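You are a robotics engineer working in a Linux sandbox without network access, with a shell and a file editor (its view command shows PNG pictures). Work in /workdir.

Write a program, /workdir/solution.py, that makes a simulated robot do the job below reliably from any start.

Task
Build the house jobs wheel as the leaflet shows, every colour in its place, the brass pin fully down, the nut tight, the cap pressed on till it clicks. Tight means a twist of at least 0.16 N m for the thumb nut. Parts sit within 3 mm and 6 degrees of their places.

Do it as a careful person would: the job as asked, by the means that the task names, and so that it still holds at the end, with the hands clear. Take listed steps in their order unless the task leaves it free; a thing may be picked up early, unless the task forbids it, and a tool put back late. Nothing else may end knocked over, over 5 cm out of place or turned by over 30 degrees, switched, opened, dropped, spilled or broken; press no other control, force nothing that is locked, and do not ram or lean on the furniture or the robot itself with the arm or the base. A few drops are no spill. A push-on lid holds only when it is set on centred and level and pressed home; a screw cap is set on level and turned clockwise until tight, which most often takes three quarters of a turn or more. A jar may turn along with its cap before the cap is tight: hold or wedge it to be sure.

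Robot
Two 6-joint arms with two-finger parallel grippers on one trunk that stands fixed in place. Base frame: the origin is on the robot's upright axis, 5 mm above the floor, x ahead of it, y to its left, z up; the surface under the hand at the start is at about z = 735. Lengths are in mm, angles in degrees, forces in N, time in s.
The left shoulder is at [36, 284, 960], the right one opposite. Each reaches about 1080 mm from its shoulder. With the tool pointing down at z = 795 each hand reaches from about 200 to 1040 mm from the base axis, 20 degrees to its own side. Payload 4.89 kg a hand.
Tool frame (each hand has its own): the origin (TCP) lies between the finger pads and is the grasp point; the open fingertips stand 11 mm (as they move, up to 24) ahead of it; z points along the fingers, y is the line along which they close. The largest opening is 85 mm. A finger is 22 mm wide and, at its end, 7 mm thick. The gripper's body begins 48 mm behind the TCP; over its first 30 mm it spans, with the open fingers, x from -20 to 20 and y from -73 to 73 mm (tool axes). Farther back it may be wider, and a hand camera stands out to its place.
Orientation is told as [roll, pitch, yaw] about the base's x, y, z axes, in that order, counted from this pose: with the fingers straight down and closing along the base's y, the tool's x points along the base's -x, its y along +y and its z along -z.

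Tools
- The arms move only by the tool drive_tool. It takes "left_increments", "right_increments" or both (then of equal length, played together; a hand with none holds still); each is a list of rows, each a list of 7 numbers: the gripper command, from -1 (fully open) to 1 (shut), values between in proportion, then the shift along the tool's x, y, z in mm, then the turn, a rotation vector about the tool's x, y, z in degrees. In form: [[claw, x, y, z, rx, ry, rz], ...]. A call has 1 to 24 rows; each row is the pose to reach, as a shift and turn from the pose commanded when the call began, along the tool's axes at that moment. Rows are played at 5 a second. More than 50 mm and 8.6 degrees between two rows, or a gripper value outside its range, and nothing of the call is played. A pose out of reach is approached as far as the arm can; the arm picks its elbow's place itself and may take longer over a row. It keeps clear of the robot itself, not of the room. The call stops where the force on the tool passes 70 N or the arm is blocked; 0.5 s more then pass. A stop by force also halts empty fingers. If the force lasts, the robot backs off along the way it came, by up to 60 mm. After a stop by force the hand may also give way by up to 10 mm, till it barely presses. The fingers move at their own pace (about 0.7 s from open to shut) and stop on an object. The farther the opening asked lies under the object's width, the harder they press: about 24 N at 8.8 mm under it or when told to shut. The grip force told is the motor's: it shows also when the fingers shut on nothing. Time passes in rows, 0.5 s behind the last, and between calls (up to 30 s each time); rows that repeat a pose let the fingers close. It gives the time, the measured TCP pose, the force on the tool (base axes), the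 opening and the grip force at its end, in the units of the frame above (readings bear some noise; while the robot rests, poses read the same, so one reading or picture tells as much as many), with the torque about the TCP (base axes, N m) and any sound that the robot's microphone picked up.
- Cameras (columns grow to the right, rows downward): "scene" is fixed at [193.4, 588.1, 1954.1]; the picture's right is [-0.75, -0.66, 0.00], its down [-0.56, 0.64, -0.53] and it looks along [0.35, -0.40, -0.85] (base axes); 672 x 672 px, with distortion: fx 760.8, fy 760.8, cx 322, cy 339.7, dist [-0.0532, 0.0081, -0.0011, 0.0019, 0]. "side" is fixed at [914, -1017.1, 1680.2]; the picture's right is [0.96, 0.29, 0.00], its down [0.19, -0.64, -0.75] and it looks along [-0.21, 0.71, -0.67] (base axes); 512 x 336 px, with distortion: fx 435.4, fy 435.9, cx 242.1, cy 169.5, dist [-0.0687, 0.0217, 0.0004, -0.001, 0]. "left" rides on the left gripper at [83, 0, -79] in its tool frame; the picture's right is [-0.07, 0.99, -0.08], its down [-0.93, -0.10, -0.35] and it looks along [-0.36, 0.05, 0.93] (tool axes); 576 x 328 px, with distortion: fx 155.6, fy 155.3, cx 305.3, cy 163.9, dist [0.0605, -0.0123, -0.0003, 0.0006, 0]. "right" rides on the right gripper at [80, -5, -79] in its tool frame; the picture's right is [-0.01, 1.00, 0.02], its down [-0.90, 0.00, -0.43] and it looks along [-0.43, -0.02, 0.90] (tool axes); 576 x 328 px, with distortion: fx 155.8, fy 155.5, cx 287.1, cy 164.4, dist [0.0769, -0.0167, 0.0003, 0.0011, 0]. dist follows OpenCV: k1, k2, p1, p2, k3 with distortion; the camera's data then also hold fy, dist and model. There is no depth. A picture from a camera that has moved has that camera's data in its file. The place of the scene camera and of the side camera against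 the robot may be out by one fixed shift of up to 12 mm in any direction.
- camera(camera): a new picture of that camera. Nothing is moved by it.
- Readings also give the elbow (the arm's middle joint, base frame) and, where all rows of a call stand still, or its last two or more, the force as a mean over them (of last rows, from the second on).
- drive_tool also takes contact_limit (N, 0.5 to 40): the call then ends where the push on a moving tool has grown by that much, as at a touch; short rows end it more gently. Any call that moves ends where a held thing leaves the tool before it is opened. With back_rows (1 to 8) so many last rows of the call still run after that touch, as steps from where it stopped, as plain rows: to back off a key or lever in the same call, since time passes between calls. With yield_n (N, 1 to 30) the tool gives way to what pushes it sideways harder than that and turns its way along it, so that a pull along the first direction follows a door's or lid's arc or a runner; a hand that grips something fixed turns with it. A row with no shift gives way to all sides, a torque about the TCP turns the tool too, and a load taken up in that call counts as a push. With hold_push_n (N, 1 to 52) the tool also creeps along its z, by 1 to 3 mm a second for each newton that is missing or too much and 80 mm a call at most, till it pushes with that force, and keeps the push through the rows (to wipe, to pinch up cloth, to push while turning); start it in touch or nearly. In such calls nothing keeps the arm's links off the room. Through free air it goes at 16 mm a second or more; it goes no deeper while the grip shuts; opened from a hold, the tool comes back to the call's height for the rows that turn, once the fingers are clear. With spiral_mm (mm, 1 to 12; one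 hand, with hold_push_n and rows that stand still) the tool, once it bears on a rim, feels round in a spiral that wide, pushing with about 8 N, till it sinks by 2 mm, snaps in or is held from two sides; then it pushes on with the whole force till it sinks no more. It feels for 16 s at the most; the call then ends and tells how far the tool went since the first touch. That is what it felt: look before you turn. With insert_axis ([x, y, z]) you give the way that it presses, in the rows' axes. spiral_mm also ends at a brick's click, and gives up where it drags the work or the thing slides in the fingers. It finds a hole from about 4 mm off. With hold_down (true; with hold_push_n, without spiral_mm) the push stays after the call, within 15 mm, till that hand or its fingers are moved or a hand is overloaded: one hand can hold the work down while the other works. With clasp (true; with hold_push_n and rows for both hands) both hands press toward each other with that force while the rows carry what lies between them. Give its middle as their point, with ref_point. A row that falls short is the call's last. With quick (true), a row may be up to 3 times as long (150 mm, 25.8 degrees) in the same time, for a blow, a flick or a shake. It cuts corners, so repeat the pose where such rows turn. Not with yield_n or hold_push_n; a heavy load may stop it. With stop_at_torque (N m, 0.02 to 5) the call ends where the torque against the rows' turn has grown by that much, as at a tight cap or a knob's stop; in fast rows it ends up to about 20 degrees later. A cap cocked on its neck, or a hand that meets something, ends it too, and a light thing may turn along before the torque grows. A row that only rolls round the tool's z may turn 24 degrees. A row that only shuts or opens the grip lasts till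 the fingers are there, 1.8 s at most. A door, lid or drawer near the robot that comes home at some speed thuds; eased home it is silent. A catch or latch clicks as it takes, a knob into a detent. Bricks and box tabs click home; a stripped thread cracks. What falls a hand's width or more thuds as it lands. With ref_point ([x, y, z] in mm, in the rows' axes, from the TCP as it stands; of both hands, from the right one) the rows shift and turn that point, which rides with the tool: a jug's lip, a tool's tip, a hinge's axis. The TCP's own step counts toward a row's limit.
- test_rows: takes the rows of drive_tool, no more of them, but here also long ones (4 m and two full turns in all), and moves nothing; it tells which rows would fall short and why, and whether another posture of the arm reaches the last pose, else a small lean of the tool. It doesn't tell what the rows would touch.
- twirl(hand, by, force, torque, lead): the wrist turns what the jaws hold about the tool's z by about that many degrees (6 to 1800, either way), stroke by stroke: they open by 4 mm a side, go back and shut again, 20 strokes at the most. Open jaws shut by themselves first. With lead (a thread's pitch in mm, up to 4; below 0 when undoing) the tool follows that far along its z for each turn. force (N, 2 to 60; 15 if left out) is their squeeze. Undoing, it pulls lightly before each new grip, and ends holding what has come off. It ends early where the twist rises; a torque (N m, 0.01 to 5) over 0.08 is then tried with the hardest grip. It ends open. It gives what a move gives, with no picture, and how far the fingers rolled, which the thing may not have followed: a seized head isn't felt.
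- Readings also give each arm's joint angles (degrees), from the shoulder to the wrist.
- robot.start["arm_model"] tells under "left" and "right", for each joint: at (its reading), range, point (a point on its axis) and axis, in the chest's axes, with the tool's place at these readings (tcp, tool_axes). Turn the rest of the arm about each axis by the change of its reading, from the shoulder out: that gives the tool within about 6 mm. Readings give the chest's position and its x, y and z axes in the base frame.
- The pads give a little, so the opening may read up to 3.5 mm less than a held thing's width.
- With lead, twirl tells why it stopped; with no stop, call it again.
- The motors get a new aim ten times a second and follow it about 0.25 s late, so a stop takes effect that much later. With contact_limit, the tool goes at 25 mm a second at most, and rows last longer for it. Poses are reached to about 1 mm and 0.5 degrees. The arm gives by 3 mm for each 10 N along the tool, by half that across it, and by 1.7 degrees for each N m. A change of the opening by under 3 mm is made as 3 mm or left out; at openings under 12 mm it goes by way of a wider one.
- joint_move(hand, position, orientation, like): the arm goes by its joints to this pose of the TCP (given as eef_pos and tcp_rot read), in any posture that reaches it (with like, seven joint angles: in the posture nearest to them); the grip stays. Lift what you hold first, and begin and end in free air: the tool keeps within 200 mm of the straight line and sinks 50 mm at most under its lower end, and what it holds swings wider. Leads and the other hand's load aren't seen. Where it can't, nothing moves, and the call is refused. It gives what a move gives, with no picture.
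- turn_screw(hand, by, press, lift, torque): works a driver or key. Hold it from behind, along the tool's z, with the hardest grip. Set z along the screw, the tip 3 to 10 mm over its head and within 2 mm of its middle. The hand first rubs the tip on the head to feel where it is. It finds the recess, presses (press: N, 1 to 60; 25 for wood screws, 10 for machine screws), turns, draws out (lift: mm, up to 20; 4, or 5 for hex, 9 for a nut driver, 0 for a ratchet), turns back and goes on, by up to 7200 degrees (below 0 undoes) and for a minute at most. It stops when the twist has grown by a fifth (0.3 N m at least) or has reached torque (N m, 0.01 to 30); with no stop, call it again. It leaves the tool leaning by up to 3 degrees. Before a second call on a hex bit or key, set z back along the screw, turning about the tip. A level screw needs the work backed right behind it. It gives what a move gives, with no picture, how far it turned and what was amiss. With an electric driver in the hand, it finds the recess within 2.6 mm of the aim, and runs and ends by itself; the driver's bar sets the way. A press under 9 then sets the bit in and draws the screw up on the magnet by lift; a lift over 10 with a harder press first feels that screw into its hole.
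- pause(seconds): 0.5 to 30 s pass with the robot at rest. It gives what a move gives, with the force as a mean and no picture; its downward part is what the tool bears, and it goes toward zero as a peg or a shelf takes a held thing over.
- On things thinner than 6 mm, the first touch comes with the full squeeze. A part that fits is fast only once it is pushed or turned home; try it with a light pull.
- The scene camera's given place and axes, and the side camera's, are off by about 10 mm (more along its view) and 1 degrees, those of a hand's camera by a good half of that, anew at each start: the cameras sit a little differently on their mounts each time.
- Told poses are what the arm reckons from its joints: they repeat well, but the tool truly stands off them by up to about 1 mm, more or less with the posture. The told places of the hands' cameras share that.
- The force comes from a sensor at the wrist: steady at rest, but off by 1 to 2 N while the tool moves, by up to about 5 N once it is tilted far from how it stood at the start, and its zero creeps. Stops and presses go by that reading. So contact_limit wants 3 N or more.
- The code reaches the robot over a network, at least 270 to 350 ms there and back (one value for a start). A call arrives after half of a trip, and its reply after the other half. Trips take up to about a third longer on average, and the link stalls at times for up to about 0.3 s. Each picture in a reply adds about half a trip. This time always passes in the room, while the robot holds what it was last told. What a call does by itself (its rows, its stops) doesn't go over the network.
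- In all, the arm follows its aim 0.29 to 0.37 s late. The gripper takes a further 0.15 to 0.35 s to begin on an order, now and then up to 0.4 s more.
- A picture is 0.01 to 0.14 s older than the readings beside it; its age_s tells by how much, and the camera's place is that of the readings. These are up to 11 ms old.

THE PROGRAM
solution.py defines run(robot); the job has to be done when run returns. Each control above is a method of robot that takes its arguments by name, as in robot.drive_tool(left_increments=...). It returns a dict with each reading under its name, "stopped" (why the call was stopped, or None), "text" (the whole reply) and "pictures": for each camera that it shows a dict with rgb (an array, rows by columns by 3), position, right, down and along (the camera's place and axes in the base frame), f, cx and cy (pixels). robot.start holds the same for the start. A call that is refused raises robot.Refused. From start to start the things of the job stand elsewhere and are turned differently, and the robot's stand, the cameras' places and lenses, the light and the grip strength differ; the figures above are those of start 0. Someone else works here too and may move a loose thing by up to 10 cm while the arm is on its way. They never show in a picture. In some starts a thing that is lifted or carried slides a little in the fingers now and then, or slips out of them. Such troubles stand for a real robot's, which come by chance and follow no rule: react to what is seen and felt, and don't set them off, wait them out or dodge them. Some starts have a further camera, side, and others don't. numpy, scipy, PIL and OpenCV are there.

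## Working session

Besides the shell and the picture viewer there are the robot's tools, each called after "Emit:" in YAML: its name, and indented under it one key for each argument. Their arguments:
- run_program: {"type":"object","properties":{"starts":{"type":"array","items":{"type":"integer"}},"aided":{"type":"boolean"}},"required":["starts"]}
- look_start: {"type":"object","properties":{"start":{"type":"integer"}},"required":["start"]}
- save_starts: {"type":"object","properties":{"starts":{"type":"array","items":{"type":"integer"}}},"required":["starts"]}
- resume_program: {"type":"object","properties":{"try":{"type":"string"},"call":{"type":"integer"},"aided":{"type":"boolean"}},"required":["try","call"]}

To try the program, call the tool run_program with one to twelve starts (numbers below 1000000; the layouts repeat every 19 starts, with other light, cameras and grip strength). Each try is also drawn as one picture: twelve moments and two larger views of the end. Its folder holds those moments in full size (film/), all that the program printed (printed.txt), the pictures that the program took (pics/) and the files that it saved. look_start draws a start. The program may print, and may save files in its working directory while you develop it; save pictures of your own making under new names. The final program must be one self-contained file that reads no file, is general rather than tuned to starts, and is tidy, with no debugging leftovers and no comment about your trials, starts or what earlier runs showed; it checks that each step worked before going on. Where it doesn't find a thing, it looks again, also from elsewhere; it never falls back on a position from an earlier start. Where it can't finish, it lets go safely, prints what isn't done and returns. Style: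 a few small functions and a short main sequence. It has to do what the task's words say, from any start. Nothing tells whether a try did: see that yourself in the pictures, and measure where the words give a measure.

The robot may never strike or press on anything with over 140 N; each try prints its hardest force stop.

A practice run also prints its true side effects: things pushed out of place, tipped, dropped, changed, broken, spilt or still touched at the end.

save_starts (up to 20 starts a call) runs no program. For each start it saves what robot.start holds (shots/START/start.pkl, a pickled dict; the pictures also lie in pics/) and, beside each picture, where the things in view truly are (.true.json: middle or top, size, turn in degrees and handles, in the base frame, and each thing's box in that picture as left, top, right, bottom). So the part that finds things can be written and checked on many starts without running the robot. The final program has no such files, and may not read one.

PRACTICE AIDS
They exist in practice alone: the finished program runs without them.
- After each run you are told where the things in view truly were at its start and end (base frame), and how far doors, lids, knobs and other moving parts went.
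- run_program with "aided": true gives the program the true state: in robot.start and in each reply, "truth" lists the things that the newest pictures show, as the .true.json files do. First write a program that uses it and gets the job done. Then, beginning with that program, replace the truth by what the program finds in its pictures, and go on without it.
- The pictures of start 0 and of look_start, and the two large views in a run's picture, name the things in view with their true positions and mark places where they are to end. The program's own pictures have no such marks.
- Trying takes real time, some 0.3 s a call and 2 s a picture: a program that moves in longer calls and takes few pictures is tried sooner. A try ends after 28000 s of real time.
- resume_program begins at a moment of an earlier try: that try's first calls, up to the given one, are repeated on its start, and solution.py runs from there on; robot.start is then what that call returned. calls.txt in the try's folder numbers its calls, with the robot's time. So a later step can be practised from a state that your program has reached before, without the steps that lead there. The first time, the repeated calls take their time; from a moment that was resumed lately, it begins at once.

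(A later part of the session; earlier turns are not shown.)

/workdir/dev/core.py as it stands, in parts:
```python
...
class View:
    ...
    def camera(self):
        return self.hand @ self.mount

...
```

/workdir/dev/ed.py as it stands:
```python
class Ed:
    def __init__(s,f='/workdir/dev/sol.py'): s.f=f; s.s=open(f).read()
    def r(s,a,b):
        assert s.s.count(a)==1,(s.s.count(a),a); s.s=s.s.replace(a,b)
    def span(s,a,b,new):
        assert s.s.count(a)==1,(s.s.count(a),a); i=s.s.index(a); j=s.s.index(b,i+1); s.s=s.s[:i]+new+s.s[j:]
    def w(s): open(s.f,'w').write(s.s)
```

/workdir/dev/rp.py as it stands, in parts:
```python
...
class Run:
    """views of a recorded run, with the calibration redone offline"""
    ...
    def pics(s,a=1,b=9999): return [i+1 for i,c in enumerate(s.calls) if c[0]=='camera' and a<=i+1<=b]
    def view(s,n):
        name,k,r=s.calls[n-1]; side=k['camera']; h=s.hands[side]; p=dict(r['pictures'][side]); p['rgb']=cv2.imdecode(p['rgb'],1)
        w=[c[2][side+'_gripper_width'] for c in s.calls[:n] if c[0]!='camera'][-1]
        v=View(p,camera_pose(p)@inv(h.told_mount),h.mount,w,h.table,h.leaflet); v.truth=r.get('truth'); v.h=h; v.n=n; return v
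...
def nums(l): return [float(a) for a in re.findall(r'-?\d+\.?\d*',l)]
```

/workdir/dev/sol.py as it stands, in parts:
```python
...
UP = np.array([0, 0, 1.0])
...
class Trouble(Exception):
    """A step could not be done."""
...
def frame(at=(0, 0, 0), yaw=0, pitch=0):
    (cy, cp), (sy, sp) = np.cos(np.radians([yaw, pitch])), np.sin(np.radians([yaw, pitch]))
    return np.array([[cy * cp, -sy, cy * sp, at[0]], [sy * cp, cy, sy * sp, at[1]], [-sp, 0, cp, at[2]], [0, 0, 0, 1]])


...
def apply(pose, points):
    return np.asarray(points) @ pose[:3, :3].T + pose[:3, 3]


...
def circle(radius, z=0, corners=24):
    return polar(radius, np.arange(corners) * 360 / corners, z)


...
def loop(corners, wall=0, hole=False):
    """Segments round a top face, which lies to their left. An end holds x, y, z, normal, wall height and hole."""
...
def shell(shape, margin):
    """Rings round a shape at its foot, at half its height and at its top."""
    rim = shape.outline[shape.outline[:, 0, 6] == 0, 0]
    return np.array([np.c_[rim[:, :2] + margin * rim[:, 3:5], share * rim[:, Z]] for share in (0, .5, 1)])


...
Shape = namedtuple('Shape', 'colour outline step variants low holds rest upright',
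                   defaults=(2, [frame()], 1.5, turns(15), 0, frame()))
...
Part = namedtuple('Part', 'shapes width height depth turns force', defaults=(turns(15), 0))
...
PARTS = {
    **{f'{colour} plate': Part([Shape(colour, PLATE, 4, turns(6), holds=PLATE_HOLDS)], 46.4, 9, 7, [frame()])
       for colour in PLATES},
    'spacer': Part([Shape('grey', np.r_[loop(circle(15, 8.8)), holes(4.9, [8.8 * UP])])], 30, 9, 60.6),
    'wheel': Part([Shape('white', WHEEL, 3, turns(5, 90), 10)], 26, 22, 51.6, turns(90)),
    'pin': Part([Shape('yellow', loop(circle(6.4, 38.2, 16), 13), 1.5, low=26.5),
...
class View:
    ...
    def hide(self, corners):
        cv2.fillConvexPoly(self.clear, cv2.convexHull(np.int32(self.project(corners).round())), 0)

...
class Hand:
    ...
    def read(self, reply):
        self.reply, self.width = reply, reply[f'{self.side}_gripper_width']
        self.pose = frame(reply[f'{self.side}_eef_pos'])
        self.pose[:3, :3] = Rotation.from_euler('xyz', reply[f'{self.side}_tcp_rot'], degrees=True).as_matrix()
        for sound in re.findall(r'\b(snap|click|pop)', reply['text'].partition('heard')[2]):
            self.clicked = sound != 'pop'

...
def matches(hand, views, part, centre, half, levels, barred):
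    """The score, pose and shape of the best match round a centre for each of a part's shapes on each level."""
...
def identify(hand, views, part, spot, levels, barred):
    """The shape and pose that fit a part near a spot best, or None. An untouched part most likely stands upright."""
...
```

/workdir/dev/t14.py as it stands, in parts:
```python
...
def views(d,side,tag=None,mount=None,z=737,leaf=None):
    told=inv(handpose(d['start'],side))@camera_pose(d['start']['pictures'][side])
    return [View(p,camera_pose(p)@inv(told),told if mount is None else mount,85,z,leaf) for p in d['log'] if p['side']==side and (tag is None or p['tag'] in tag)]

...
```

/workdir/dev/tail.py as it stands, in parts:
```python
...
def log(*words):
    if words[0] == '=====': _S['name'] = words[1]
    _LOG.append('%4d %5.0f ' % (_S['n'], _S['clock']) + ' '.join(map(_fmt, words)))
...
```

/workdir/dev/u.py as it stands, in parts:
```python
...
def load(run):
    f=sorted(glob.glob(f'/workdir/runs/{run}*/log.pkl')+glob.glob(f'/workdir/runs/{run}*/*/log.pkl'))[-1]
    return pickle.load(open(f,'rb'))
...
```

View /workdir/v/a.png

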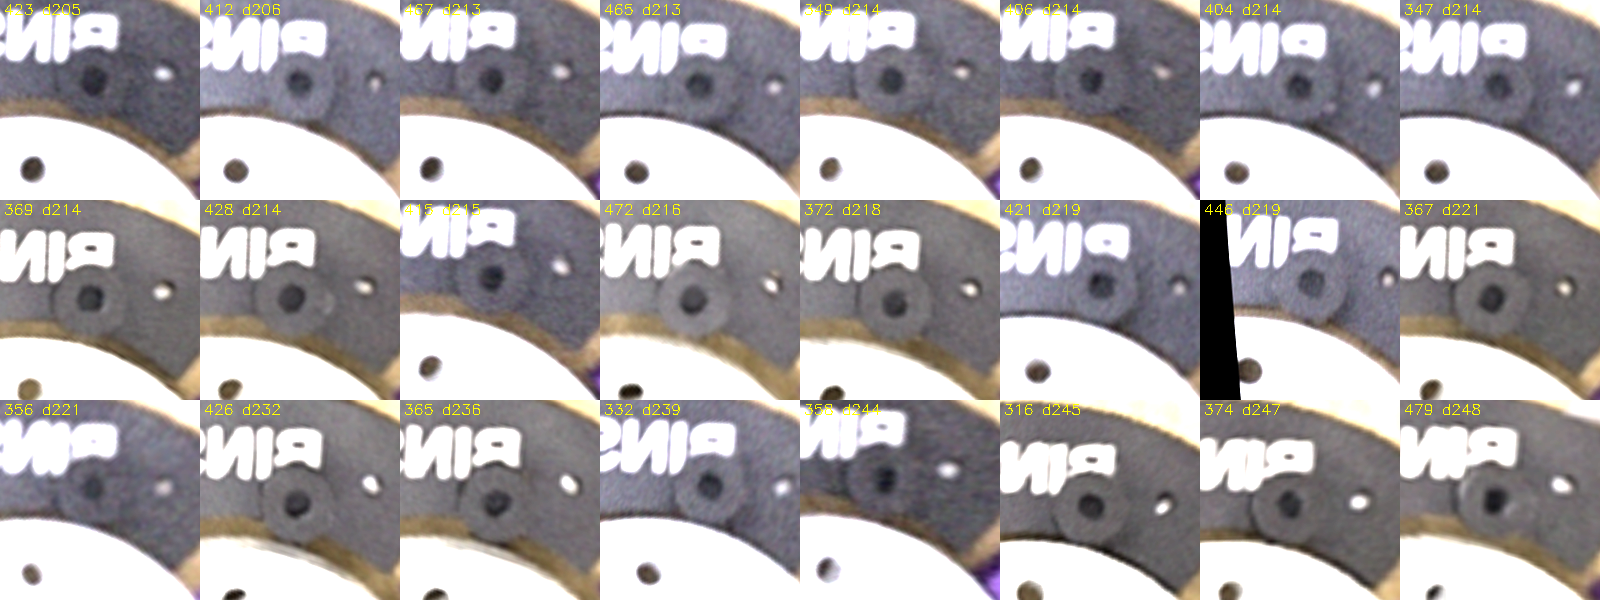

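```bash
cd /workdir; cat > dev/t81.py <<'E'
import glob,re,collections
C=collections.Counter(); n=0; L=collections.defaultdict(list)
for f in sorted(glob.glob('/workdir/runs/0*/log.txt')):
    run=f.split('/')[-2]
    if int(run[:3])<8: continue
    n+=1; name=None
    for l in open(f):
        if '=====' in l: name=l.split('===== ')[1].strip().split()[-1]
        if 'TROUBLE' in l:
            k=(name,l.split('TROUBLE')[1].strip()[:30]); C[k]+=1; L[k].append(run.replace('_start','/'))
print(n)
for k,v in sorted(C.items(),key=str): print(k,v,sorted(set(L[k]))[:9])
E
python dev/t81.py; cat dev/cap_test.py; cat dev/mk.sh; cat dev/tail.py
```

```text
111
('cap', 'stopped in row 18 (right hand)') 1 ['023/100']
('cap', 'the fingers met something') 21 ['023/100', '024/112', '024/114']
('cap', 'the part has moved') 4 ['023/100', '024/115']
('cap', 'the part is not in the hand') 3 ['024/112']
('nut', 'the part is not in the hand') 1 ['015/2']
('peg', 'stopped in row 12 (right hand)') 1 ['022/69']
('peg', 'stopped in row 13 (right hand)') 1 ['023/104']
('peg', 'stopped in row 14 (right hand)') 1 ['013/1']
('peg', 'the fingers met something') 1 ['013/15']
('peg', 'the part has moved') 3 ['015/9', '016/72', '019/65']
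('pin', 'the part has moved') 2 ['013/5', '020/60']
('pin', 'the pin would not go on') 37 ['020/57', '020/59', '020/62', '020/65']
('plate', 'stopped in row 10 (left hand):') 1 ['025/117']
('plate', 'stopped in row 11 (left hand):') 2 ['013/6', '014/11']
('plate', 'stopped in row 12 (right hand)') 1 ['018/55']
('plate', 'stopped in row 13 (left hand):') 1 ['018/46']
('plate', 'stopped in row 13 (right hand)') 1 ['018/55']
('plate', 'stopped in row 14 (left hand):') 1 ['025/116']
('plate', 'stopped in row 15 (right hand)') 1 ['017/55']
('plate', 'stopped in row 16 (left hand):') 1 ['020/57']
('plate', 'stopped in row 17 (left hand):') 1 ['024/116']
('plate', 'stopped in row 19 (left hand):') 1 ['022/70']
('plate', 'stopped in row 20 (left hand):') 1 ['018/46']
('plate', 'stopped in row 21 (left hand):') 1 ['023/100']
('plate', 'stopped in row 24 (left hand):') 1 ['013/5']
('plate', 'stopped in row 4 (left hand): ') 2 ['019/67', '023/100']
('plate', 'stopped in row 5 (left hand): ') 4 ['014/6', '016/54', '018/55', '022/71']
('plate', 'stopped in row 6 (left hand): ') 4 ['014/11', '016/54', '023/102']
('plate', 'stopped in row 7 (left hand): ') 6 ['013/11', '014/6', '015/12', '019/67', '023/101']
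('plate', 'stopped in row 8 (left hand): ') 2 ['014/6', '018/54']
('plate', 'the black plate would not go o') 1 ['013/5']
('plate', 'the board was lost from sight') 21 ['010/0', '010/2', '010/4', '010/5', '010/9', '013/11']
('plate', 'the fingers met something') 13 ['013/5', '018/56', '022/69']
('plate', 'the left arm was held up') 7 ['009/21', '009/23', '010/2', '010/5', '010/6', '011/5']
('plate', 'the orange plate would not go ') 1 ['013/11']
('plate', 'the part has moved') 10 ['010/2', '011/0', '013/15', '013/7', '015/12', '016/45', '016/48', '018/54', '019/57']
('plate', 'the part is not in the hand') 12 ['013/11', '014/10', '014/8', '016/41', '020/57', '021/57', '022/73', '022/75', '022/81']
('plate', 'the teal plate would not go on') 1 ['018/46']
('spacer', 'stopped in row 8 (right hand):') 1 ['025/116']
('spacer', 'the board was lost from sight') 4 ['010/0']
('spacer', 'the part is not in the hand') 2 ['015/14', '023/110']
('washer', 'stopped in row 9 (right hand):') 1 ['014/5']
('washer', 'the fingers met something') 1 ['016/46']
('washer', 'the part has moved') 2 ['016/46']
('washer', 'the part is not in the hand') 2 ['014/17', '025/118']
('washer', 'the right arm was held up') 1 ['011/2']
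('wheel', 'stopped in row 5 (right hand):') 3 ['023/101', '023/104', '025/116']
('wheel', 'stopped in row 6 (right hand):') 1 ['014/1']
('wheel', 'the part has moved') 1 ['025/113']
('wheel', 'the part is not in the hand') 1 ['019/66']

# ======== test set-up: gently lay the pin and two pegs on their sides, pointing anywhere
_fit_part = fit_part
_rng = None
def _relay(bench, name, yaws):
    shape, pose, views = find_part(bench, name, [])
    hand, part = bench.hand, PARTS[name]
    things = clutter(views, shape, pose, hand.table)
    spots = [pose[:2, 3] + d for d in np.r_[[[0, 0]], circle(20)[:, :2], circle(40)[:, :2]]]
    spot = max(spots, key=lambda s: min(45, norm(things[:, :2] - s, axis=1).min(initial=99)))
    things = things[beside(hand.board, things) > 3]
    real = bench.assembly
    bench.assembly = lambda floor: np.r_[real(floor), things]
    choice = None
    for group in yaws:
        beds = [inv(hand.board) @ frame([*spot, hand.table], yaw) @ scaling(hand.scale) @ part.shapes[1].upright for yaw in group]
        sh = shape._replace(holds=turns(180))
        if shape is part.shapes[0]:
            pose = frame(pose[:3, 3], 20) @ scaling(hand.scale)
        choice = plan(bench, hand, part, shape if shape is part.shapes[1] else sh, pose, things, beds)
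        if choice: break
    del bench.assembly
    if choice:
        grip, seat = choice
        pick(hand, part, shape, pose, views, grip, [])
        set_down(bench, hand.board @ seat @ inv(shape.upright) @ grip)
        log('LAID', heading(hand.board @ seat @ inv(part.shapes[1].upright)))
def fit_part(bench, name, seat):
    global _rng
    _rng = _rng or np.random.default_rng(int(bench.hand.board[0, 3] * 100))
    if name in ('cap',):
        log('=====', name)
        try:
            _relay(bench, name, [[y] for y in _rng.uniform(0, 360, 12)])
        except Trouble as t: log('SETUP', t)
    _fit_part(bench, name, seat)
cd /workdir/dev && cat sol.py tail.py > ../solution.py && echo "$1" >> ../solution.py && python -c "import ast;ast.parse(open('../solution.py').read())" && (python -m pyflakes sol.py 2>/dev/null; true)


# ======== debugging wrapper
import pickle as _pickle, time as _time, traceback as _tb
np.set_printoptions(precision=2, suppress=True, linewidth=200)
_run, _S = run, dict(truth=[], name='', clock=0, n=0)
_LOG = []
_NAME = {'teal plate': 'dishes plate', 'black plate': 'bins plate', 'orange plate': 'hob plate', 'purple plate': 'alarms plate', 'spacer': 'spacer', 'wheel': 'rota wheel', 'pin': 'stop pin', 'washer': 'washer', 'nut': 'thumb nut', 'cap': 'end cap'}
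def _fmt(w):
    if isinstance(w, (float, np.floating)): return '%.2f' % w
    if isinstance(w, tuple): return '(' + ' '.join(map(_fmt, w)) + ')'
    return str(w)
def log(*words):
    if words[0] == '=====': _S['name'] = words[1]
    _LOG.append('%4d %5.0f ' % (_S['n'], _S['clock']) + ' '.join(map(_fmt, words)))
def check(what, pose):
    c = apply(pose, dict(cap=15, peg=34).get(_S["name"].split()[-1], PARTS[_S["name"]].height) / 2 * UP + [-10.3 * ('plate' in _S['name']), 0, 0])
    T = [t for t in _S['truth'] if t['name'] == _NAME.get(_S['name'], 'room peg')]
    if T:
        t = min(T, key=lambda t: norm(t['centre'] - c)); log('  truth-' + what, t['centre'] - c, t['centre'], 'yaw', t['yaw'], 'tilt', t['tilt'])
class _Robot:
    def __init__(s, robot):
        s.r, s.start, s.Refused, s.calls = robot, robot.start, robot.Refused, []
    def __getattr__(s, name):
        def call(**k):
            side = 'left' if 'left_increments' in k or k.get('hand') == 'left' else 'right'
            r = getattr(s.r, name)(**k); _S['n'] += 1
            keep = dict(r)
            if name == 'camera':
                _S['truth'] = r.get('truth') or []
                keep['pictures'] = {c: {**p, 'rgb': cv2.imencode('.png', p['rgb'])[1]} for c, p in r['pictures'].items()}
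            else:
                _S['clock'] = r['clock']
                ex = [l for l in r['text'].split('\n') if not l.startswith(('left', 'right', 'chest', 'clock')) or 'out of reach' in l]
                if ex or 'hold_push_n' in k:
                    log('    >', side[0], *[f'{a[:6]}={b}' for a, b in k.items() if 'incr' not in a and 'axis' not in a], r[side + '_eef_pos'], 'F', r[side + '_ft_force'], 'Tz', r[side + '_torque'][2], 'w', r[side + '_gripper_width'], ' | '.join(x.split(';')[0] for x in ex).replace("the force on the tool changed by as much as was asked", 'CONTACT').replace(f' ({side} hand)', '').replace(f'the {side} tool went since the first touch', 'went')[:150])
            s.calls.append((name, k, keep)); return r
        return call
def run(robot):
    t0 = _time.time(); w = _Robot(robot)
    try: _run(w)
    except Exception: print(_tb.format_exc()[-900:])
    _pickle.dump((robot.start, w.calls), open('calls.pkl', 'wb')); open('log.txt', 'w').write('\n'.join(_LOG) + '\n')
    print('real', round(_time.time() - t0), 'clock', _S['clock'], 'troubles', sum('TROUBLE' in l for l in _LOG), 'drops', sum('left the tool' in l and '>' in l for l in _LOG), 'spirals', sum('spiral' in l for l in _LOG), 'snap', sum('snap' in l for l in _LOG))
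```

```bash
cd /workdir; python - <<'E'
import glob
for run,p in(('026_start2004',299),('026_start2010',316)):
    ns=sorted(int(f.split('/')[-1][:3]) for f in glob.glob(f'runs/{run}/pics/*.png')); ns=[n for n in ns if n]
    L=open(f'runs/{run}/calls.txt').read().split('\n'); cams=[l for l in L if 'camera' in l]
    print(len(ns),len(cams),L[:2]); c=cams[ns.index(p)]; i=L.index(c); print('\n'.join(L[i-9:i+2]))
E
cp dev/sol.py dev/sol_v8.py
cd dev; python - <<'E'
from ed import Ed
e=Ed()
e.r("""GREYS = {'white': (.2, 9), 'grey': (-.1, .6), 'black': (-9, -.15)}""","""GREYS = {'white': (.2, 9), 'grey': (-.1, .6), 'black': (-9, -.15), 'coal': (-9, -.15)}""")
e.r("""black=(-1, -1, -1), pale=(2, 1.4, -.6),
             yellow""","""black=(-1, -1, -1), coal=(1.5, 1.5, 1.5), pale=(2, 1.4, -.6),
             yellow""")
e.r("""30, 10)], 13.4, 38, 25, force=10),""","""30, 10),
                 Shape('yellow', loop(circle(6.4, 13, 16), 13), 1.5, upright=frame(38 * UP, 0, 180))],
                13.4, 38, 25, force=10),""")
e.r("""    'washer': Part([Shape('black', loop(circle(13.1, 4.6), 4), low=1)], 26, 5, 29.6),""",
"""    # On the black plate, it is mainly the washer's still darker hole that shows.
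    'washer': Part([Shape('black', loop(circle(13.1, 4.6), 4), low=1),
                    Shape('coal', np.r_[loop(circle(13.1, 4.6, 9)), loop(circle(4.6, 4.6)[::-1])], 1.5, low=1)],
                   26, 5, 29.6),""")
e.w()
E
cat > skip_test.py <<'E'

# ======== test set-up: go on from a state in which the first parts are built
_fit_part, _run2 = fit_part, run
def fit_part(bench, name, seat):
    global FIRST
    if name == FIRST: FIRST = None
    if FIRST:
        bench.built[name] = seat
        if 'plate' in name: bench.homes[name] = np.array(HOMES.pop())
    else: _fit_part(bench, name, seat)
    if name == LAST: raise Trouble('test over')
def run(robot):
    print(sorted(robot.start))
    _run2(robot)
E
grep -n "resume" -r /workdir/dev/*.py | head; cat /workdir/runs/026_start2004/printed.txt; ls /workdir/shots | head -30
```

```text
176 176 ['1 3.3 s drive_tool', '2 6.7 s drive_tool']
250 497.0 s drive_tool
251 497.4 s camera
252 499.0 s drive_tool
253 501.0 s drive_tool
254 502.8 s drive_tool
255 504.9 s drive_tool
256 506.3 s drive_tool
257 508.0 s drive_tool
258 510.8 s drive_tool
259 511.2 s camera
260 514.0 s drive_tool
179 179 ['1 2.8 s drive_tool', '2 5.7 s drive_tool']
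266 502.8 s drive_tool
267 503.1 s camera
268 504.6 s drive_tool
269 507.9 s drive_tool
270 509.8 s drive_tool
271 514.7 s drive_tool
272 516.0 s drive_tool
273 517.7 s drive_tool
274 519.8 s drive_tool
275 520.1 s camera
276 522.8 s drive_tool
Not done: pin, washer, nut, cap, blue peg, green peg, yellow peg, red peg (the pin was not found).
0
1
10
11
12
13
14
15
16
17
18
19
2
20
21
22
23
24
25
26
27
28
29
3
30
31
32
33
34
35
```

Emit:
save_starts:
  starts: [2004,2010]

```text
shots/2004: start.pkl, pics/000_scene.true.json, pics/000_right.true.json, pics/000_left.true.json, pics/000_side.true.json
shots/2010: start.pkl, pics/000_scene.true.json, pics/000_right.true.json, pics/000_left.true.json, pics/000_side.true.json
```

```bash
cd /workdir/dev; cat > mkskip.py <<'E'
import sys,json,pickle,glob
n,first,last=sys.argv[1:4]
s=pickle.load(open(f'/workdir/shots/{n}/start.pkl','rb')); T={}
for f in glob.glob(f'/workdir/shots/{n}/pics/*.true.json'):
    j=json.load(open(f)); j=j if isinstance(j,list) else j.get('things',j)
    for t in j: T[t['name']]=t
homes=[T[k].get('centre',T[k].get('middle'))[:2] for k in T if 'plate' in k]
model={d:{'point':[list(map(float,s['arm_model'][d]['point'][0]))]} for d in('left','right')}
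print(homes,model)
src=open('sol.py').read()+open('tail.py').read()+open('skip_test.py').read()+f'\nFIRST,LAST,HOMES,MODEL={first!r},{last!r},{homes},{model}\n'
open('../solution.py','w').write(src)
E
cat > skip_test.py <<'E'

# ======== test set-up: go on from a state in which the first parts are built
_fit_part, _run2 = fit_part, run
def fit_part(bench, name, seat):
    global FIRST
    if name == FIRST: FIRST = None
    if FIRST:
        bench.built[name] = seat
        if 'plate' in name: bench.homes[name] = np.array(HOMES.pop())
    else: _fit_part(bench, name, seat)
    if name == LAST: raise Trouble('test over')
class _Start:
    def __init__(s, robot):
        s.r, s.Refused, s.start = robot, robot.Refused, dict(robot.start, arm_model=MODEL)
        s.start['pictures'] = {d: robot.camera(camera=d)['pictures'][d] for d in ('left', 'right')}
    def __getattr__(s, name): return getattr(s.r, name)
def run(robot):
    _run2(_Start(robot))
E
python mkskip.py 2004 pin washer
```

```text
[[391.0, 108.0], [864.0, 203.0], [775.0, 156.0], [633.0, 189.0]] {'left': {'point': [[60.0, 420.0, 0.0]]}, 'right': {'point': [[60.0, -420.0, 0.0]]}}
```

Emit:
resume_program:
  try: "026_start2004"
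  call: 257
  aided: true

```text
start 2004: the program ran to its end; ended at 867 s after 170 calls; force stops 0; side effects: none; picture: runs/028_start2004/film.png
truly, at the start (base frame, mm): jobs board middle [646.0, -90.0, 770.0], turned -103.0 degrees; dishes plate middle [391.0, 108.0, 736.0], turned 7.0 degrees; bins plate middle [864.0, 203.0, 736.0], turned -73.0 degrees; hob plate middle [775.0, 156.0, 736.0], turned -106.0 degrees; alarms plate middle [633.0, 189.0, 736.0], turned -101.0 degrees; spacer middle [509.0, -563.0, 736.0], turned 4.0 degrees; rota wheel middle [696.0, -349.0, 743.0], turned -81.0 degrees; washer middle [846.0, -458.0, 734.0], turned 127.0 degrees; room peg middle [823.0, -544.0, 749.0], turned 25.0 degrees; room peg middle [543.0, -548.0, 749.0], turned -107.0 degrees; room peg middle [661.0, -540.0, 749.0], turned 56.0 degrees; room peg middle [451.0, -276.0, 749.0], turned -67.0 degrees; stop pin middle [866.0, -400.0, 751.0], turned 23.0 degrees; thumb nut middle [719.0, -547.0, 739.0], turned -126.0 degrees; end cap middle [691.0, -518.0, 739.0], turned -24.0 degrees; peg holder middle [569.0, -410.0, 741.0], turned -76.0 degrees
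truly, at the end (base frame, mm): jobs board middle [646.0, -90.0, 770.0], turned -103.0 degrees; dishes plate middle [722.0, -107.0, 751.0], turned -103.0 degrees; bins plate middle [609.0, -178.0, 751.0], turned 167.0 degrees; hob plate middle [539.0, -66.0, 751.0], turned 77.0 degrees; alarms plate middle [652.0, 5.0, 751.0], turned -13.0 degrees; spacer middle [631.0, -87.0, 751.0], turned 39.0 degrees; rota wheel middle [630.0, -86.0, 767.0], turned -13.0 degrees; washer middle [630.0, -87.0, 780.0], turned 160.0 degrees; room peg middle [823.0, -544.0, 749.0], turned 25.0 degrees; room peg middle [543.0, -548.0, 749.0], turned -107.0 degrees; room peg middle [661.0, -540.0, 749.0], turned 56.0 degrees; room peg middle [451.0, -276.0, 749.0], turned -67.0 degrees; stop pin middle [650.0, -118.0, 757.0], turned -148.0 degrees; thumb nut middle [719.0, -547.0, 739.0], turned -126.0 degrees; end cap middle [691.0, -518.0, 739.0], turned -24.0 degrees; peg holder middle [569.0, -410.0, 741.0], turned -76.0 degrees
Not done: nut, cap, blue peg, green peg, yellow peg, red peg (test over).
real 296 clock 867.2 troubles 0 drops 0 spirals 0 snap 0
```

```bash
cd /workdir/dev; grep -v '    >' ../runs/028_start2004/log.txt | cut -c1-150; python mkskip.py 2010 washer washer
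```

```text
  19   542 calibrated 0.56 0.92 [631.09 -86.52 745.85] -12.80 1.0234 [-1.25  0.26  7.34  0.08  0.12 -0.86]
  23   559 leaflet 0.39 [ 888.67 -130.69  735.02] -4.44 379.70 0.63
  23   559 drawing [0.03 0.06 0.81 0.22] 1.15 (teal black orange purple)
  23   559 drawing [0.07 0.16 0.13 0.09] 4.08 (red green yellow blue)
  28   569 leaflet 0.72 [891.14 -98.88 735.02] -4.34 445.45 0.95
  28   569 drawing [0.65 0.39 0.99 0.07] 0.33 (teal purple orange black)
  28   569 drawing [0.59 0.85 0.93 0.4 ] 0.13 (blue red yellow green)
  61   625 calibrated 0.60 0.93 [631.05 -86.55 745.75] -12.95 1.0233 [ 2.51  3.07 -9.69  0.02  0.04  0.36]
  61   625 ===== pin
  80   666     locate 0.00 0.12 -5.25 1.36 0.25
  80   666   match 0.35 [ 814.53 -410.29  731.52] 0.12 0
  80   666     locate 0.00 0.33 0.76 1.47 0.29
  80   666   match 0.40 [ 818.77 -407.06  731.52] 0.33 1
  80   666     locate 0.00 0.69 2.24 0.84 0.69
  80   666   match 0.74 [ 818.2  -406.76  731.52] 0.69 2
  80   666 seek pin 0.80 [ 818.5  -407.5   731.52] ([ 818.2  -406.76  731.52] 2)
  80   666 plan inf 0.21 None
  80   666 plan 65.90 0.21 (135.00 -35.00 -107.20)
  83   677     locate 0.00 0.56 1.30 1.10 0.69
  83   677   truth-part [-0.9  -0.45  0.03] [817.0, -407.0, 751.0] yaw 167.00 tilt 180
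  91   699 ===== pin
 124   762     locate 0.00 0.19 -8.57 11.57 0.50
 124   762   match 0.33 [446.5   86.6  731.43] 0.19 0
 124   762     locate 17.65 0.38 14.62 1.67 0.42
 124   762   match 0.42 [504.61 -19.24 749.08] 0.38 0
 124   762     locate 24.43 0.50 24.10 0.17 0.42
 124   762   match 0.41 [501.55 -13.73 755.85] 0.50 0
 124   762     locate 32.35 0.00 32.22 0.74 0.00
 124   762   match 0.39 [510.08  14.06 763.78] 0.00 0
 124   762     locate 0.00 0.88 0.36 2.32 0.88
 124   762   match 0.65 [451.63  76.92 731.43] 0.88 1
 124   762     locate 14.68 0.42 14.78 0.08 0.42
 124   762   match 0.46 [516.18 -40.29 746.1 ] 0.42 1
 124   762     locate 24.26 0.42 24.37 0.59 0.42
 124   762   match 0.43 [511.57 -33.68 755.69] 0.42 1
 124   762     locate 31.29 0.43 30.84 2.38 0.42
 124   762   match 0.42 [503.65 -45.48 762.72] 0.43 1
 124   762     locate 0.00 0.69 0.39 14.57 0.88
 124   762   match 0.68 [451.41  75.85 731.43] 0.69 2
 124   762     locate 12.71 0.43 12.60 0.60 0.31
 124   762   match 0.48 [516.48 -50.99 744.14] 0.43 2
 124   762     locate 21.21 0.33 21.97 0.32 0.33
 124   762   match 0.46 [510.8  -47.21 752.64] 0.33 2
 124   762     locate 30.53 0.21 30.98 0.92 0.21
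 124   762   match 0.43 [504.62 -42.46 761.96] 0.21 2
 124   762 seek pin 0.65 [452.5   78.5  731.52] ([451.63  76.92 731.43] 1)
 124   762 plan 60.35 2.98 (-116.60 60.00 90.00)
 126   771     locate 0.00 0.88 0.17 4.94 0.88
 126   771   truth-part [ 0.02 -0.    1.02] [457.0, 87.0, 739.0] yaw -26.00 tilt 90
 132   788 board 0.99 [ 0.04 -0.1  -0.03]
 132   788 wheel 1.00 [-0.01 -0.67 -0.2 ]
 134   791 in hand 0.94 [ 0.26 -0.   -0.    0.   -0.   -0.  ]
 134   791   truth-held [-0.31 -0.77 -0.36] [650.0, -119.0, 795.0] yaw -138.00 tilt 1
 136   796 sink 0.14
 137   798 sink 0.09
 137   798 home [-0.15  0.41 -0.91]
 143   815 pressed 0.17 False
 144   816 ===== washer
 149   831     locate 0.00 1.00 0.45 1.33 1.00
 149   831   match 0.87 [ 846.26 -458.13  731.52] 1.00 0
 149   831     locate 0.00 0.30 -0.98 1.12 0.33
 149   831   match 0.31 [ 847.73 -449.07  731.52] 0.30 1
 149   831 seek washer 0.94 [ 846.   -458.    731.52] ([ 846.26 -458.13  731.52] 0)
 149   831 plan 0.16 0.10 (-15.00 -0.00 45.00)
 151   835     locate 0.00 1.00 0.61 2.69 1.00
 151   835   truth-part [-0.35  0.17 -0.08] [846.0, -458.0, 734.0] yaw 127.00 tilt 0
 156   847 board 1.00 [0.09 0.11 0.01]
 158   849 in hand 1.00 [-0.    0.    0.16  0.   -0.   -0.  ]
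 158   849   truth-held [-0.59  0.03 -0.05] [630.0, -87.0, 824.0] yaw 159.00 tilt 0
 160   854 sink 0.31
 161   856 sink 1.11
 161   856 home [-0.56 -0.46  0.11]
 166   862 board 1.00 [-0.09  0.16 -0.03]
 166   862 sits 0.92 [-0.32 -0.06 -0.  ] 0.00 0.00
 166   862   truth-part [-1.16 -0.75 -0.13] [630.0, -87.0, 780.0] yaw 160.00 tilt 0
[[474.0, 236.0], [781.0, 212.0], [668.0, 239.0], [923.0, 316.0]] {'left': {'point': [[60.0, 420.0, 0.0]]}, 'right': {'point': [[60.0, -420.0, 0.0]]}}
```

Emit:
resume_program:
  try: "026_start2010"
  call: 273
  aided: true

```text
start 2010: the program ran to its end; ended at 789 s after 153 calls; force stops 0; side effects: none; picture: runs/029_start2010/film.png
truly, at the start (base frame, mm): jobs board middle [561.0, -2.0, 777.0], turned -87.0 degrees; alarms plate middle [474.0, 236.0, 743.0], turned -166.0 degrees; bins plate middle [781.0, 212.0, 743.0], turned 94.0 degrees; hob plate middle [668.0, 239.0, 743.0], turned 69.0 degrees; dishes plate middle [923.0, 316.0, 743.0], turned 106.0 degrees; spacer middle [760.0, -525.0, 743.0], turned 145.0 degrees; rota wheel middle [765.0, -320.0, 750.0], turned -72.0 degrees; washer middle [952.0, -364.0, 741.0], turned -41.0 degrees; room peg middle [770.0, -456.0, 756.0], turned -1.0 degrees; room peg middle [493.0, -341.0, 756.0], turned 0.0 degrees; room peg middle [835.0, -22.0, 756.0], turned -74.0 degrees; room peg middle [624.0, -204.0, 749.0], turned 142.0 degrees; stop pin middle [505.0, -297.0, 758.0], turned 139.0 degrees; thumb nut middle [887.0, -493.0, 745.0], turned -45.0 degrees; end cap middle [757.0, -108.0, 746.0], turned 95.0 degrees; peg holder middle [587.0, -347.0, 748.0], turned -79.0 degrees
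truly, at the end (base frame, mm): jobs board middle [561.0, -2.0, 777.0], turned -87.0 degrees; alarms plate middle [641.0, 2.0, 757.0], turned -87.0 degrees; bins plate middle [550.0, -98.0, 757.0], turned -177.0 degrees; hob plate middle [450.0, -7.0, 757.0], turned 93.0 degrees; dishes plate middle [540.0, 93.0, 757.0], turned 3.0 degrees; spacer middle [545.0, -2.0, 757.0], turned -169.0 degrees; rota wheel middle [545.0, -2.0, 774.0], turned 2.0 degrees; washer middle [545.0, -2.0, 788.0], turned -153.0 degrees; room peg middle [770.0, -456.0, 756.0], turned -1.0 degrees; room peg middle [493.0, -341.0, 756.0], turned 0.0 degrees; room peg middle [835.0, -22.0, 756.0], turned -74.0 degrees; room peg middle [624.0, -204.0, 749.0], turned 142.0 degrees; stop pin middle [572.0, -27.0, 764.0], turned 111.0 degrees; thumb nut middle [887.0, -493.0, 745.0], turned -45.0 degrees; end cap middle [757.0, -108.0, 746.0], turned 95.0 degrees; peg holder middle [587.0, -347.0, 748.0], turned -79.0 degrees
Not done: nut, cap, blue peg, green peg, yellow peg, red peg (test over).
real 248 clock 788.6 troubles 0 drops 0 spirals 0 snap 0
```

```bash
cd /workdir/dev; grep -v '    >' ../runs/029_start2010/log.txt | grep -v locate| cut -c1-150 | tail -n +8
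```

```text
  61   628 calibrated 0.52 0.94 [544.85  -3.31 752.72] 2.76 1.0428 [ 4.97 -1.82 -7.32 -0.38 -0.14  0.44]
  61   628 ===== washer
  79   661   match 0.26 [387.5   10.5  738.12] 0 0
  79   661   match 0.34 [178.02 154.73 738.12] 0.12 1
  79   661 seek washer 0.51 [263.5   66.5  738.12] None
  83   668   match 0.23 [266.   368.   738.12] 0 0
  83   668   match 0.19 [171.5  333.   738.12] 0 1
  83   668 seek washer 0.42 [266.   342.   738.12] None
  87   675   match 0.19 [158.5  301.   738.12] 0 0
  87   675   match 0.19 [439.   141.5  738.12] 0 1
  87   675 seek washer 0.38 [272.5  299.   738.12] None
  91   683   match 0.28 [160.   284.5  738.12] 0 0
  91   683   match 0.39 [ 96.25 466.06 738.12] 0.00 1
  91   683 seek washer 0.38 [274.   318.5  738.12] None
  95   692   match 0.31 [178.37   0.61 738.12] 0.08 0
  95   692   match 0.32 [194.21  38.24 738.12] 0.25 1
  95   692 seek washer 0.35 [260.5  -76.   738.11] None
  99   699   match 0.24 [175.    89.5  738.12] 0 0
  99   699   match 0.33 [186.94 121.47 738.12] 0.00 1
  99   699 seek washer 0.35 [265.    21.5  738.12] None
 132   753   match 0.25 [ 633.85 -189.31  738.11] 0 0
 132   753   match 0.35 [614.15 -96.69 758.9 ] 0.38 0
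 132   753   match 0.37 [568.11 -92.09 761.92] 0.38 0
 132   753   match 0.31 [558.71 -90.02 764.74] 0.33 0
 132   753   match 0.21 [ 546.35 -240.31  738.11] 0 1
 132   753   match 0.34 [568.81 -92.38 761.4 ] 0.88 1
 132   753   match 0.54 [568.56 -92.39 761.96] 0.85 1
 132   753   match 0.37 [567.21 -93.53 765.81] 0.39 1
 132   753 seek washer 0.46 [565.85 -99.31 761.06] ([568.56 -92.39 761.96] 1)
 132   753 plan 8.82 6.81 (105.00 -0.00 -75.00)
 134   758   truth-part [0.5  0.46 0.38] [569.0, -92.0, 765.0] yaw -81.00 tilt 0
 139   769 board 1.00 [0.01 0.67 0.02]
 141   772 in hand 0.45 [ 0.02 -0.05 -9.91 -0.   -0.    0.  ]
 141   772   truth-held [0.08 0.79 0.23] [545.0, -2.0, 832.0] yaw -153.00 tilt 0
 143   776 sink 1.02
 144   778 sink 0.99
 144   778 home [ 0.34 -0.3  -0.01]
 149   784 board 1.00 [-0.01 -0.16 -0.02]
 149   784 sits 0.92 [0.72 0.49 0.  ] 0.00 0.00
 149   784   truth-part [0.41 0.67 0.36] [545.0, -2.0, 788.0] yaw -153.00 tilt 0
```

```bash
cd /workdir/dev; cat > t82.py <<'E'
from rp import *
import os,sys
# rough scores of each shape in the first surveys, and identify at the close look
for d in sorted(sum((glob.glob('/workdir/runs/'+g) for g in sys.argv[1:]),[])):
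    d=os.path.basename(d); r=Run(d)
    a=[int(nums(l)[0]) for l in r.log if ' drawing ' in l][-1]; b=[int(nums(l)[0]) for l in r.log if ' calibrated ' in l][-1]
    V={'right':[r.view(n) for n in r.pics(a+1)[:7]],'left':[r.view(n) for n in r.pics(b+1)[:7]]}
    T={}
    for v in V['right']+V['left']:
        for t in v.truth or []: T.setdefault(t['name'],t)
    if not T: continue
    for v in V['right']+V['left']:
        for k,t in T.items():
            if 'plate' in k: v.hide(apply(frame(np.array(t['centre'])-4.5*UP,t['yaw']+90)@frame([10.3,0,0]),shell(PARTS['teal plate'].shapes[0],2).reshape(-1,3)))
    out=d
    for name,tn in(('pin','stop pin'),('washer','washer')):
        part=PARTS[name]; B={}
        for s,h in r.hands.items():
            for score,pose,shape in matches(h,V[s],part,[690,270*h.sign,0],(440,490),(0,),[]):
                k=[x is shape for x in part.shapes].index(True)
                if score>B.get(k,(-1,))[0]: B[k]=(score,norm(pose[:2,3]-T[tn]['centre'][:2]),pose[:2,3])
        out+=f' | {name} t{T[tn]["tilt"]:.0f} '+' '.join('%.2f@%d'%B[k][:2] for k in sorted(B))
        l=[l for l in r.log if ' seek '+name in l]
        if l:
            x=nums(l[0]); n=int(x[0]); views=[r.view(m) for m in r.pics(n-4,n)[-2:]]; M=[]
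            sol.log=lambda *w: M.append('%.2f*%.2f'%(w[1],w[3])) if 'match' in w[0] else 0
            f=identify(views[0].h,views,part,np.array(x[3:6]),(0,),[]); out+=' -> '+' '.join(M)+' =%s'%(f and [s is f[0] for s in part.shapes].index(True))
    print(out,flush=True)
E
export OMP_NUM_THREADS=1; (timeout 570 python t82.py '021*' '025*' > /tmp/a1 2>&1 &  timeout 570 python t82.py '023*' '022*' > /tmp/a2 2>&1; wait); cat /tmp/a1 /tmp/a2 | sed 's/_start/ /'
```

```text
021 57 | pin t0 0.76@0 0.40@207 0.57@204 -> 0.77*0.88 0.31*0.08 0.40*0.00 =0 | washer t0 0.87@0 0.47@12 -> 0.87*1.00 0.29*0.30 =0
021 59 | pin t0 0.80@0 0.38@286 0.58@292 -> 0.78*0.88 0.48*0.00 0.49*0.00 =0 | washer t0 0.93@0 0.36@110 -> 0.86*0.88 0.26*0.00 =0
021 60 | pin t0 0.74@0 0.55@38 0.62@42 -> 0.76*0.94 0.39*0.21 0.40*0.00 =0 | washer t0 0.87@1 0.48@177 -> 0.87*1.00 0.35*0.27 =0
021 62 | pin t0 0.69@0 0.38@160 0.61@151 -> 0.74*0.81 0.38*0.00 0.57*0.00 =0 | washer t0 0.93@1 0.33@760 -> 0.87*1.00 0.32*0.39 =0
021 65 | pin t0 0.79@1 0.43@287 0.59@129 -> 0.81*0.94 0.34*0.08 0.41*0.00 =0 | washer t0 0.87@1 0.48@805 -> 0.87*1.00 0.33*0.00 =0
025 113 | pin t0 0.76@0 0.44@458 0.71@17 -> 0.82*0.88 0.36*0.42 0.42*0.00 =0 | washer t0 0.93@0 0.33@721 -> 0.87*1.00 0.30*0.42 =0
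025 116 | pin t0 0.83@0 0.42@286 0.57@294 -> 0.80*0.81 0.60*0.00 0.68*0.00 =0 | washer t0 0.93@0 0.27@458 -> 0.87*1.00 0.29*0.33 =0
025 117 | pin t0 0.67@0 0.53@49 0.69@355 -> 0.73*0.88 0.41*0.29 0.42*0.88 =0 | washer t0 0.86@1 0.52@177 -> 0.87*1.00 0.33*0.42 =0
025 118 | pin t0 0.70@1 0.38@469 0.67@121 -> 0.79*0.88 0.37*0.00 0.57*0.00 =0 | washer t0 0.94@1 0.58@266 -> 0.87*1.00 0.31*0.45 =0
025 119 | pin t0 0.63@1 0.37@153 0.53@157 -> 0.70*0.81 0.37*0.46 0.53*0.38 =0 | washer t0 0.93@1 0.30@9 -> 0.87*1.00 0.33*0.33 =0
025 120 | pin t0 0.86@0 0.43@358 0.64@367 -> 0.84*0.88 0.35*0.17 0.47*0.88 =0 | washer t0 0.93@1 0.41@164 -> 0.87*1.00 0.45*0.00 =0
022 68 | pin t0 0.53@3 0.38@219 0.48@216 -> 0.67*0.94 0.29*0.17 0.41*0.00 =0 | washer t0 0.85@1 0.39@656 -> 0.87*1.00 0.32*0.00 =0
022 69 | pin t0 0.83@0 0.45@289 0.67@284 -> 0.81*0.88 0.31*0.08 0.42*0.00 =0 | washer t0 0.79@1 0.36@9 -> 0.87*1.00 0.40*0.30 =0
022 70 | pin t0 0.70@0 0.43@278 0.68@271 -> 0.78*0.88 0.44*0.47 0.48*0.60 =0 | washer t0 0.92@1 0.38@567 -> 0.87*1.00 0.39*0.40 =0
022 71 | pin t0 0.77@0 0.43@123 0.59@407 -> 0.76*0.88 0.31*0.00 0.40*0.00 =0 | washer t0 0.89@0 0.46@583 -> 0.87*0.96 0.29*0.39 =0
022 73 | pin t0 0.74@1 0.40@263 0.59@264 -> 0.77*0.94 0.28*0.00 0.40*0.00 =0 | washer t0 0.93@1 0.43@692 -> 0.86*0.96 0.29*0.27 =0
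022 75 | pin t0 0.71@1 0.55@19 0.70@18 -> 0.79*0.88 0.31*0.08 0.41*0.00 =0 | washer t0 0.92@0 0.37@724 -> 0.87*1.00 0.30*0.42 =0
022 81 | pin t0 0.63@0 0.42@152 0.63@150 -> 0.72*0.88 0.40*0.47 0.65*0.45 =0 | washer t0 0.93@1 0.39@246 -> 0.87*1.00 0.32*0.42 =0
022 91 | pin t0 0.80@1 0.45@435 0.65@429 -> 0.79*0.88 0.31*0.29 0.41*0.00 =0 | washer t0 0.91@2 0.38@15 -> 0.87*1.00 0.39*0.30 =0
023 100 | pin t0 0.72@1 0.45@152 0.64@161 -> 0.78*0.81 0.44*0.22 0.64*0.62 =0 | washer t0 0.93@1 0.43@503 -> 0.87*0.96 0.27*0.00 =0
023 101 | pin t0 0.67@0 0.41@367 0.63@362 -> 0.75*1.00 0.28*0.12 0.40*0.00 =0 | washer t0 0.93@1 0.43@168 -> 0.87*1.00 0.27*0.00 =0
023 102 | pin t0 0.71@1 0.37@269 0.50@275 -> 0.76*0.88 0.31*0.08 0.40*0.00 =0 | washer t0 0.86@0 0.42@656 -> 0.87*1.00 0.30*0.36 =0
023 103 | pin t0 0.71@0 0.43@120 0.64@128 -> 0.79*0.88 0.34*0.33 0.48*0.33 =0 | washer t0 0.86@0 0.53@708 -> 0.86*1.00 0.29*0.42 =0
023 104 | pin t0 0.80@0 0.42@213 0.58@213 -> 0.79*0.88 0.31*0.08 0.41*0.00 =0 | washer t0 0.93@0 0.49@915 -> 0.87*1.00 0.27*0.00 =0
023 105 | pin t0 0.76@0 0.44@137 0.67@124 -> 0.83*0.94 0.42*0.21 0.73*0.38 =0 | washer t0 0.76@1 0.51@804 -> 0.86*1.00 0.31*0.33 =0
023 106 | pin t0 0.61@3 0.40@158 0.53@172 -> 0.75*0.88 0.30*0.12 0.41*0.00 =0 | washer t0 0.84@2 0.48@820 -> 0.87*1.00 0.31*0.00 =0
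023 107 | pin t0 0.78@0 0.46@288 0.63@281 -> 0.79*0.88 0.30*0.04 0.45*0.00 =0 | washer t0 0.83@1 0.42@449 -> 0.87*1.00 0.36*0.33 =0
023 108 | pin t0 0.82@0 0.40@274 0.54@277 -> 0.81*0.94 0.48*0.21 0.53*0.44 =0 | washer t0 0.84@1 0.41@561 -> 0.87*1.00 0.37*0.33 =0
023 109 | pin t0 0.77@1 0.43@416 0.61@404 -> 0.77*0.81 0.36*0.29 0.44*0.25 =0 | washer t0 0.93@0 0.50@583 -> 0.87*0.96 0.31*0.52 =0
023 110 | pin t0 0.78@0 0.55@442 0.68@425 -> 0.79*0.88 0.32*0.08 0.41*0.00 =0 | washer t0 0.91@2 0.50@14 -> 0.86*1.00 0.40*0.27 =0
023 111 | pin t0 0.77@1 0.43@261 0.54@269 -> 0.78*0.88 0.31*0.08 0.42*0.00 =0 | washer t0 0.91@1 0.48@762 -> 0.86*0.96 0.26*0.00 =0
```

```bash
cd /workdir/dev; cat > t83.py <<'E'
from rp import *
import os,sys
# false fits of the pin's shapes on the nut and the yellow peg
for d in sorted(sum((glob.glob('/workdir/runs/'+g) for g in sys.argv[1:]),[])):
    d=os.path.basename(d); r=Run(d); out=d; part=PARTS['pin']
    for name in('nut','yellow peg'):
        l=[l for l in r.log if ' seek '+name in l]
        if l:
            x=nums(l[0]); n=int(x[0]); views=[r.view(m) for m in r.pics(n-4,n)[-2:]]; M=[]
            sol.log=lambda *w: M.append('%.2f*%.2f'%(w[1],w[3])) if 'match' in w[0] else 0
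            f=identify(views[0].h,views,part,np.array(x[3:6]),(0,),[]); out+=' | '+' '.join(M)+(' FALSE %s'%([s is f[0] for s in part.shapes].index(True)) if f else '')
    print(out,flush=True)
E
export OMP_NUM_THREADS=1; (timeout 570 python t83.py '021*' '025*' '022*' > /tmp/a1 2>&1 &  timeout 570 python t83.py '023*'  > /tmp/a2 2>&1; wait); cat /tmp/a1 /tmp/a2 | sed 's/_start/ /'
```

```text
021 57 | 0.54*0.31 0.44*0.33 0.53*0.25 | 0.42*0.31 0.34*0.25 0.43*0.31
021 59 | 0.51*0.38 0.44*0.25 0.54*0.31 | 0.52*0.38 0.37*0.33 0.46*0.38
021 60 | 0.47*0.25 0.39*0.29 0.56*0.31 | 0.47*0.38 0.35*0.25 0.40*0.31
021 62 | 0.44*0.19 0.38*0.29 0.56*0.31 | 0.48*0.38 0.34*0.21 0.45*0.50
021 65 | 0.50*0.12 0.42*0.33 0.61*0.38 | 0.54*0.38 0.50*0.29 0.58*0.38
022 68 | 0.53*0.31 0.43*0.29 0.55*0.38 | 0.52*0.06 0.40*0.38 0.51*0.44
022 69 | 0.56*0.38 0.44*0.21 0.64*0.38 | 0.51*0.38 0.37*0.21 0.49*0.38
022 70 | 0.55*0.38 0.46*0.33 0.59*0.38 | 0.47*0.50 0.32*0.46 0.44*0.44
022 71 | 0.54*0.31 0.44*0.29 0.56*0.25 | 0.54*0.31 0.42*0.21 0.49*0.38
022 73 | 0.59*0.44 0.44*0.21 0.61*0.31 | 0.46*0.38 0.34*0.29 0.45*0.44
022 75 | 0.59*0.38 0.44*0.21 0.56*0.38 | 0.53*0.31 0.38*0.29 0.49*0.38
022 81 | 0.51*0.25 0.43*0.25 0.59*0.31 | 0.51*0.50 0.36*0.38 0.47*0.50
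022 91 | 0.53*0.38 0.42*0.17 0.53*0.31 | 0.51*0.44 0.40*0.42 0.49*0.31
025 113 | 0.58*0.31 0.44*0.12 0.59*0.38 | 0.54*0.31 0.42*0.33 0.50*0.38
025 116 | 0.55*0.38 0.43*0.29 0.55*0.25 | 0.60*0.31 0.42*0.33 0.53*0.44
025 117 | 0.60*0.44 0.45*0.21 0.61*0.31 | 0.45*0.38 0.33*0.33 0.45*0.38
025 118 | 0.52*0.25 0.45*0.33 0.60*0.38 | 0.51*0.31 0.39*0.29 0.50*0.38
025 119 | 0.48*0.19 0.36*0.29 0.48*0.31 | 0.47*0.31 0.36*0.25 0.41*0.31
025 120 | 0.59*0.38 0.55*0.33 0.62*0.31 | 0.60*0.44 0.44*0.21 0.62*0.38
023 100 | 0.57*0.25 0.44*0.21 0.60*0.25
023 101 | 0.65*0.38 0.45*0.33 0.63*0.38
023 102 | 0.51*0.38 0.43*0.38 0.57*0.31 | 0.50*0.38 0.39*0.29 0.49*0.31
023 103 | 0.62*0.25 0.47*0.33 0.64*0.38 | 0.55*0.25 0.50*0.17 0.58*0.44
023 104 | 0.50*0.12 0.39*0.17 0.55*0.31 | 0.44*0.38 0.32*0.29 0.41*0.25
023 105 | 0.44*0.19 0.47*0.42 0.60*0.50 | 0.46*0.38 0.35*0.38 0.44*0.38
023 106 | 0.59*0.38 0.46*0.29 0.57*0.31 | 0.58*0.38 0.44*0.33 0.53*0.44
023 107 | 0.55*0.38 0.45*0.29 0.60*0.38 | 0.54*0.44 0.39*0.38 0.50*0.44
023 108 | 0.51*0.25 0.41*0.33 0.57*0.38 | 0.48*0.38 0.38*0.38 0.50*0.44
023 109 | 0.60*0.38 0.45*0.25 0.60*0.31 | 0.57*0.38 0.44*0.38 0.56*0.44
023 110 | 0.51*0.31 0.39*0.21 0.52*0.31 | 0.53*0.38 0.37*0.29 0.55*0.31
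023 111 | 0.53*0.38 0.48*0.38 0.55*0.38 | 0.51*0.31 0.39*0.33 0.50*0.38
```

```bash
cd /workdir/dev; python - <<'E'
from ed import Ed
e=Ed()
e.r("""axis=-1) > .7 * part.width for spot in barred)]""","""axis=-1) > radius for spot, radius in barred)]""")
e.r("""all(norm(pose[:2, 3] - other[:2]) > .7 * part.width for other in barred)""","""all(norm(pose[:2, 3] - other[:2]) > radius for other, radius in barred)""")
e.r("""        barred = [(bench.hand.board @ seat)[:3, 3] for other, seat in bench.built.items() if 'plate' not in other]
        barred += [spot for spot in tried if np.sum(norm(tried - spot, axis=1) < 5) > 2 and not shift]
        empty = []
""","""        taken = [(bench.hand.board @ seat)[:3, 3] for other, seat in bench.built.items() if 'plate' not in other]
        futile = [spot for spot in tried if np.sum(norm(tried - spot, axis=1) < 5) > 2 and not shift]
        barred = [(spot, .7 * part.width) for spot in taken + futile]
""")
e.r("""levels, barred + empty)""","""levels, barred)""")
e.r("""                    empty.append(spot)
""","""                    barred.append((spot, part.width + 10))
""")
e.w()
E
sh mk.sh
```

```text
(no output)
```

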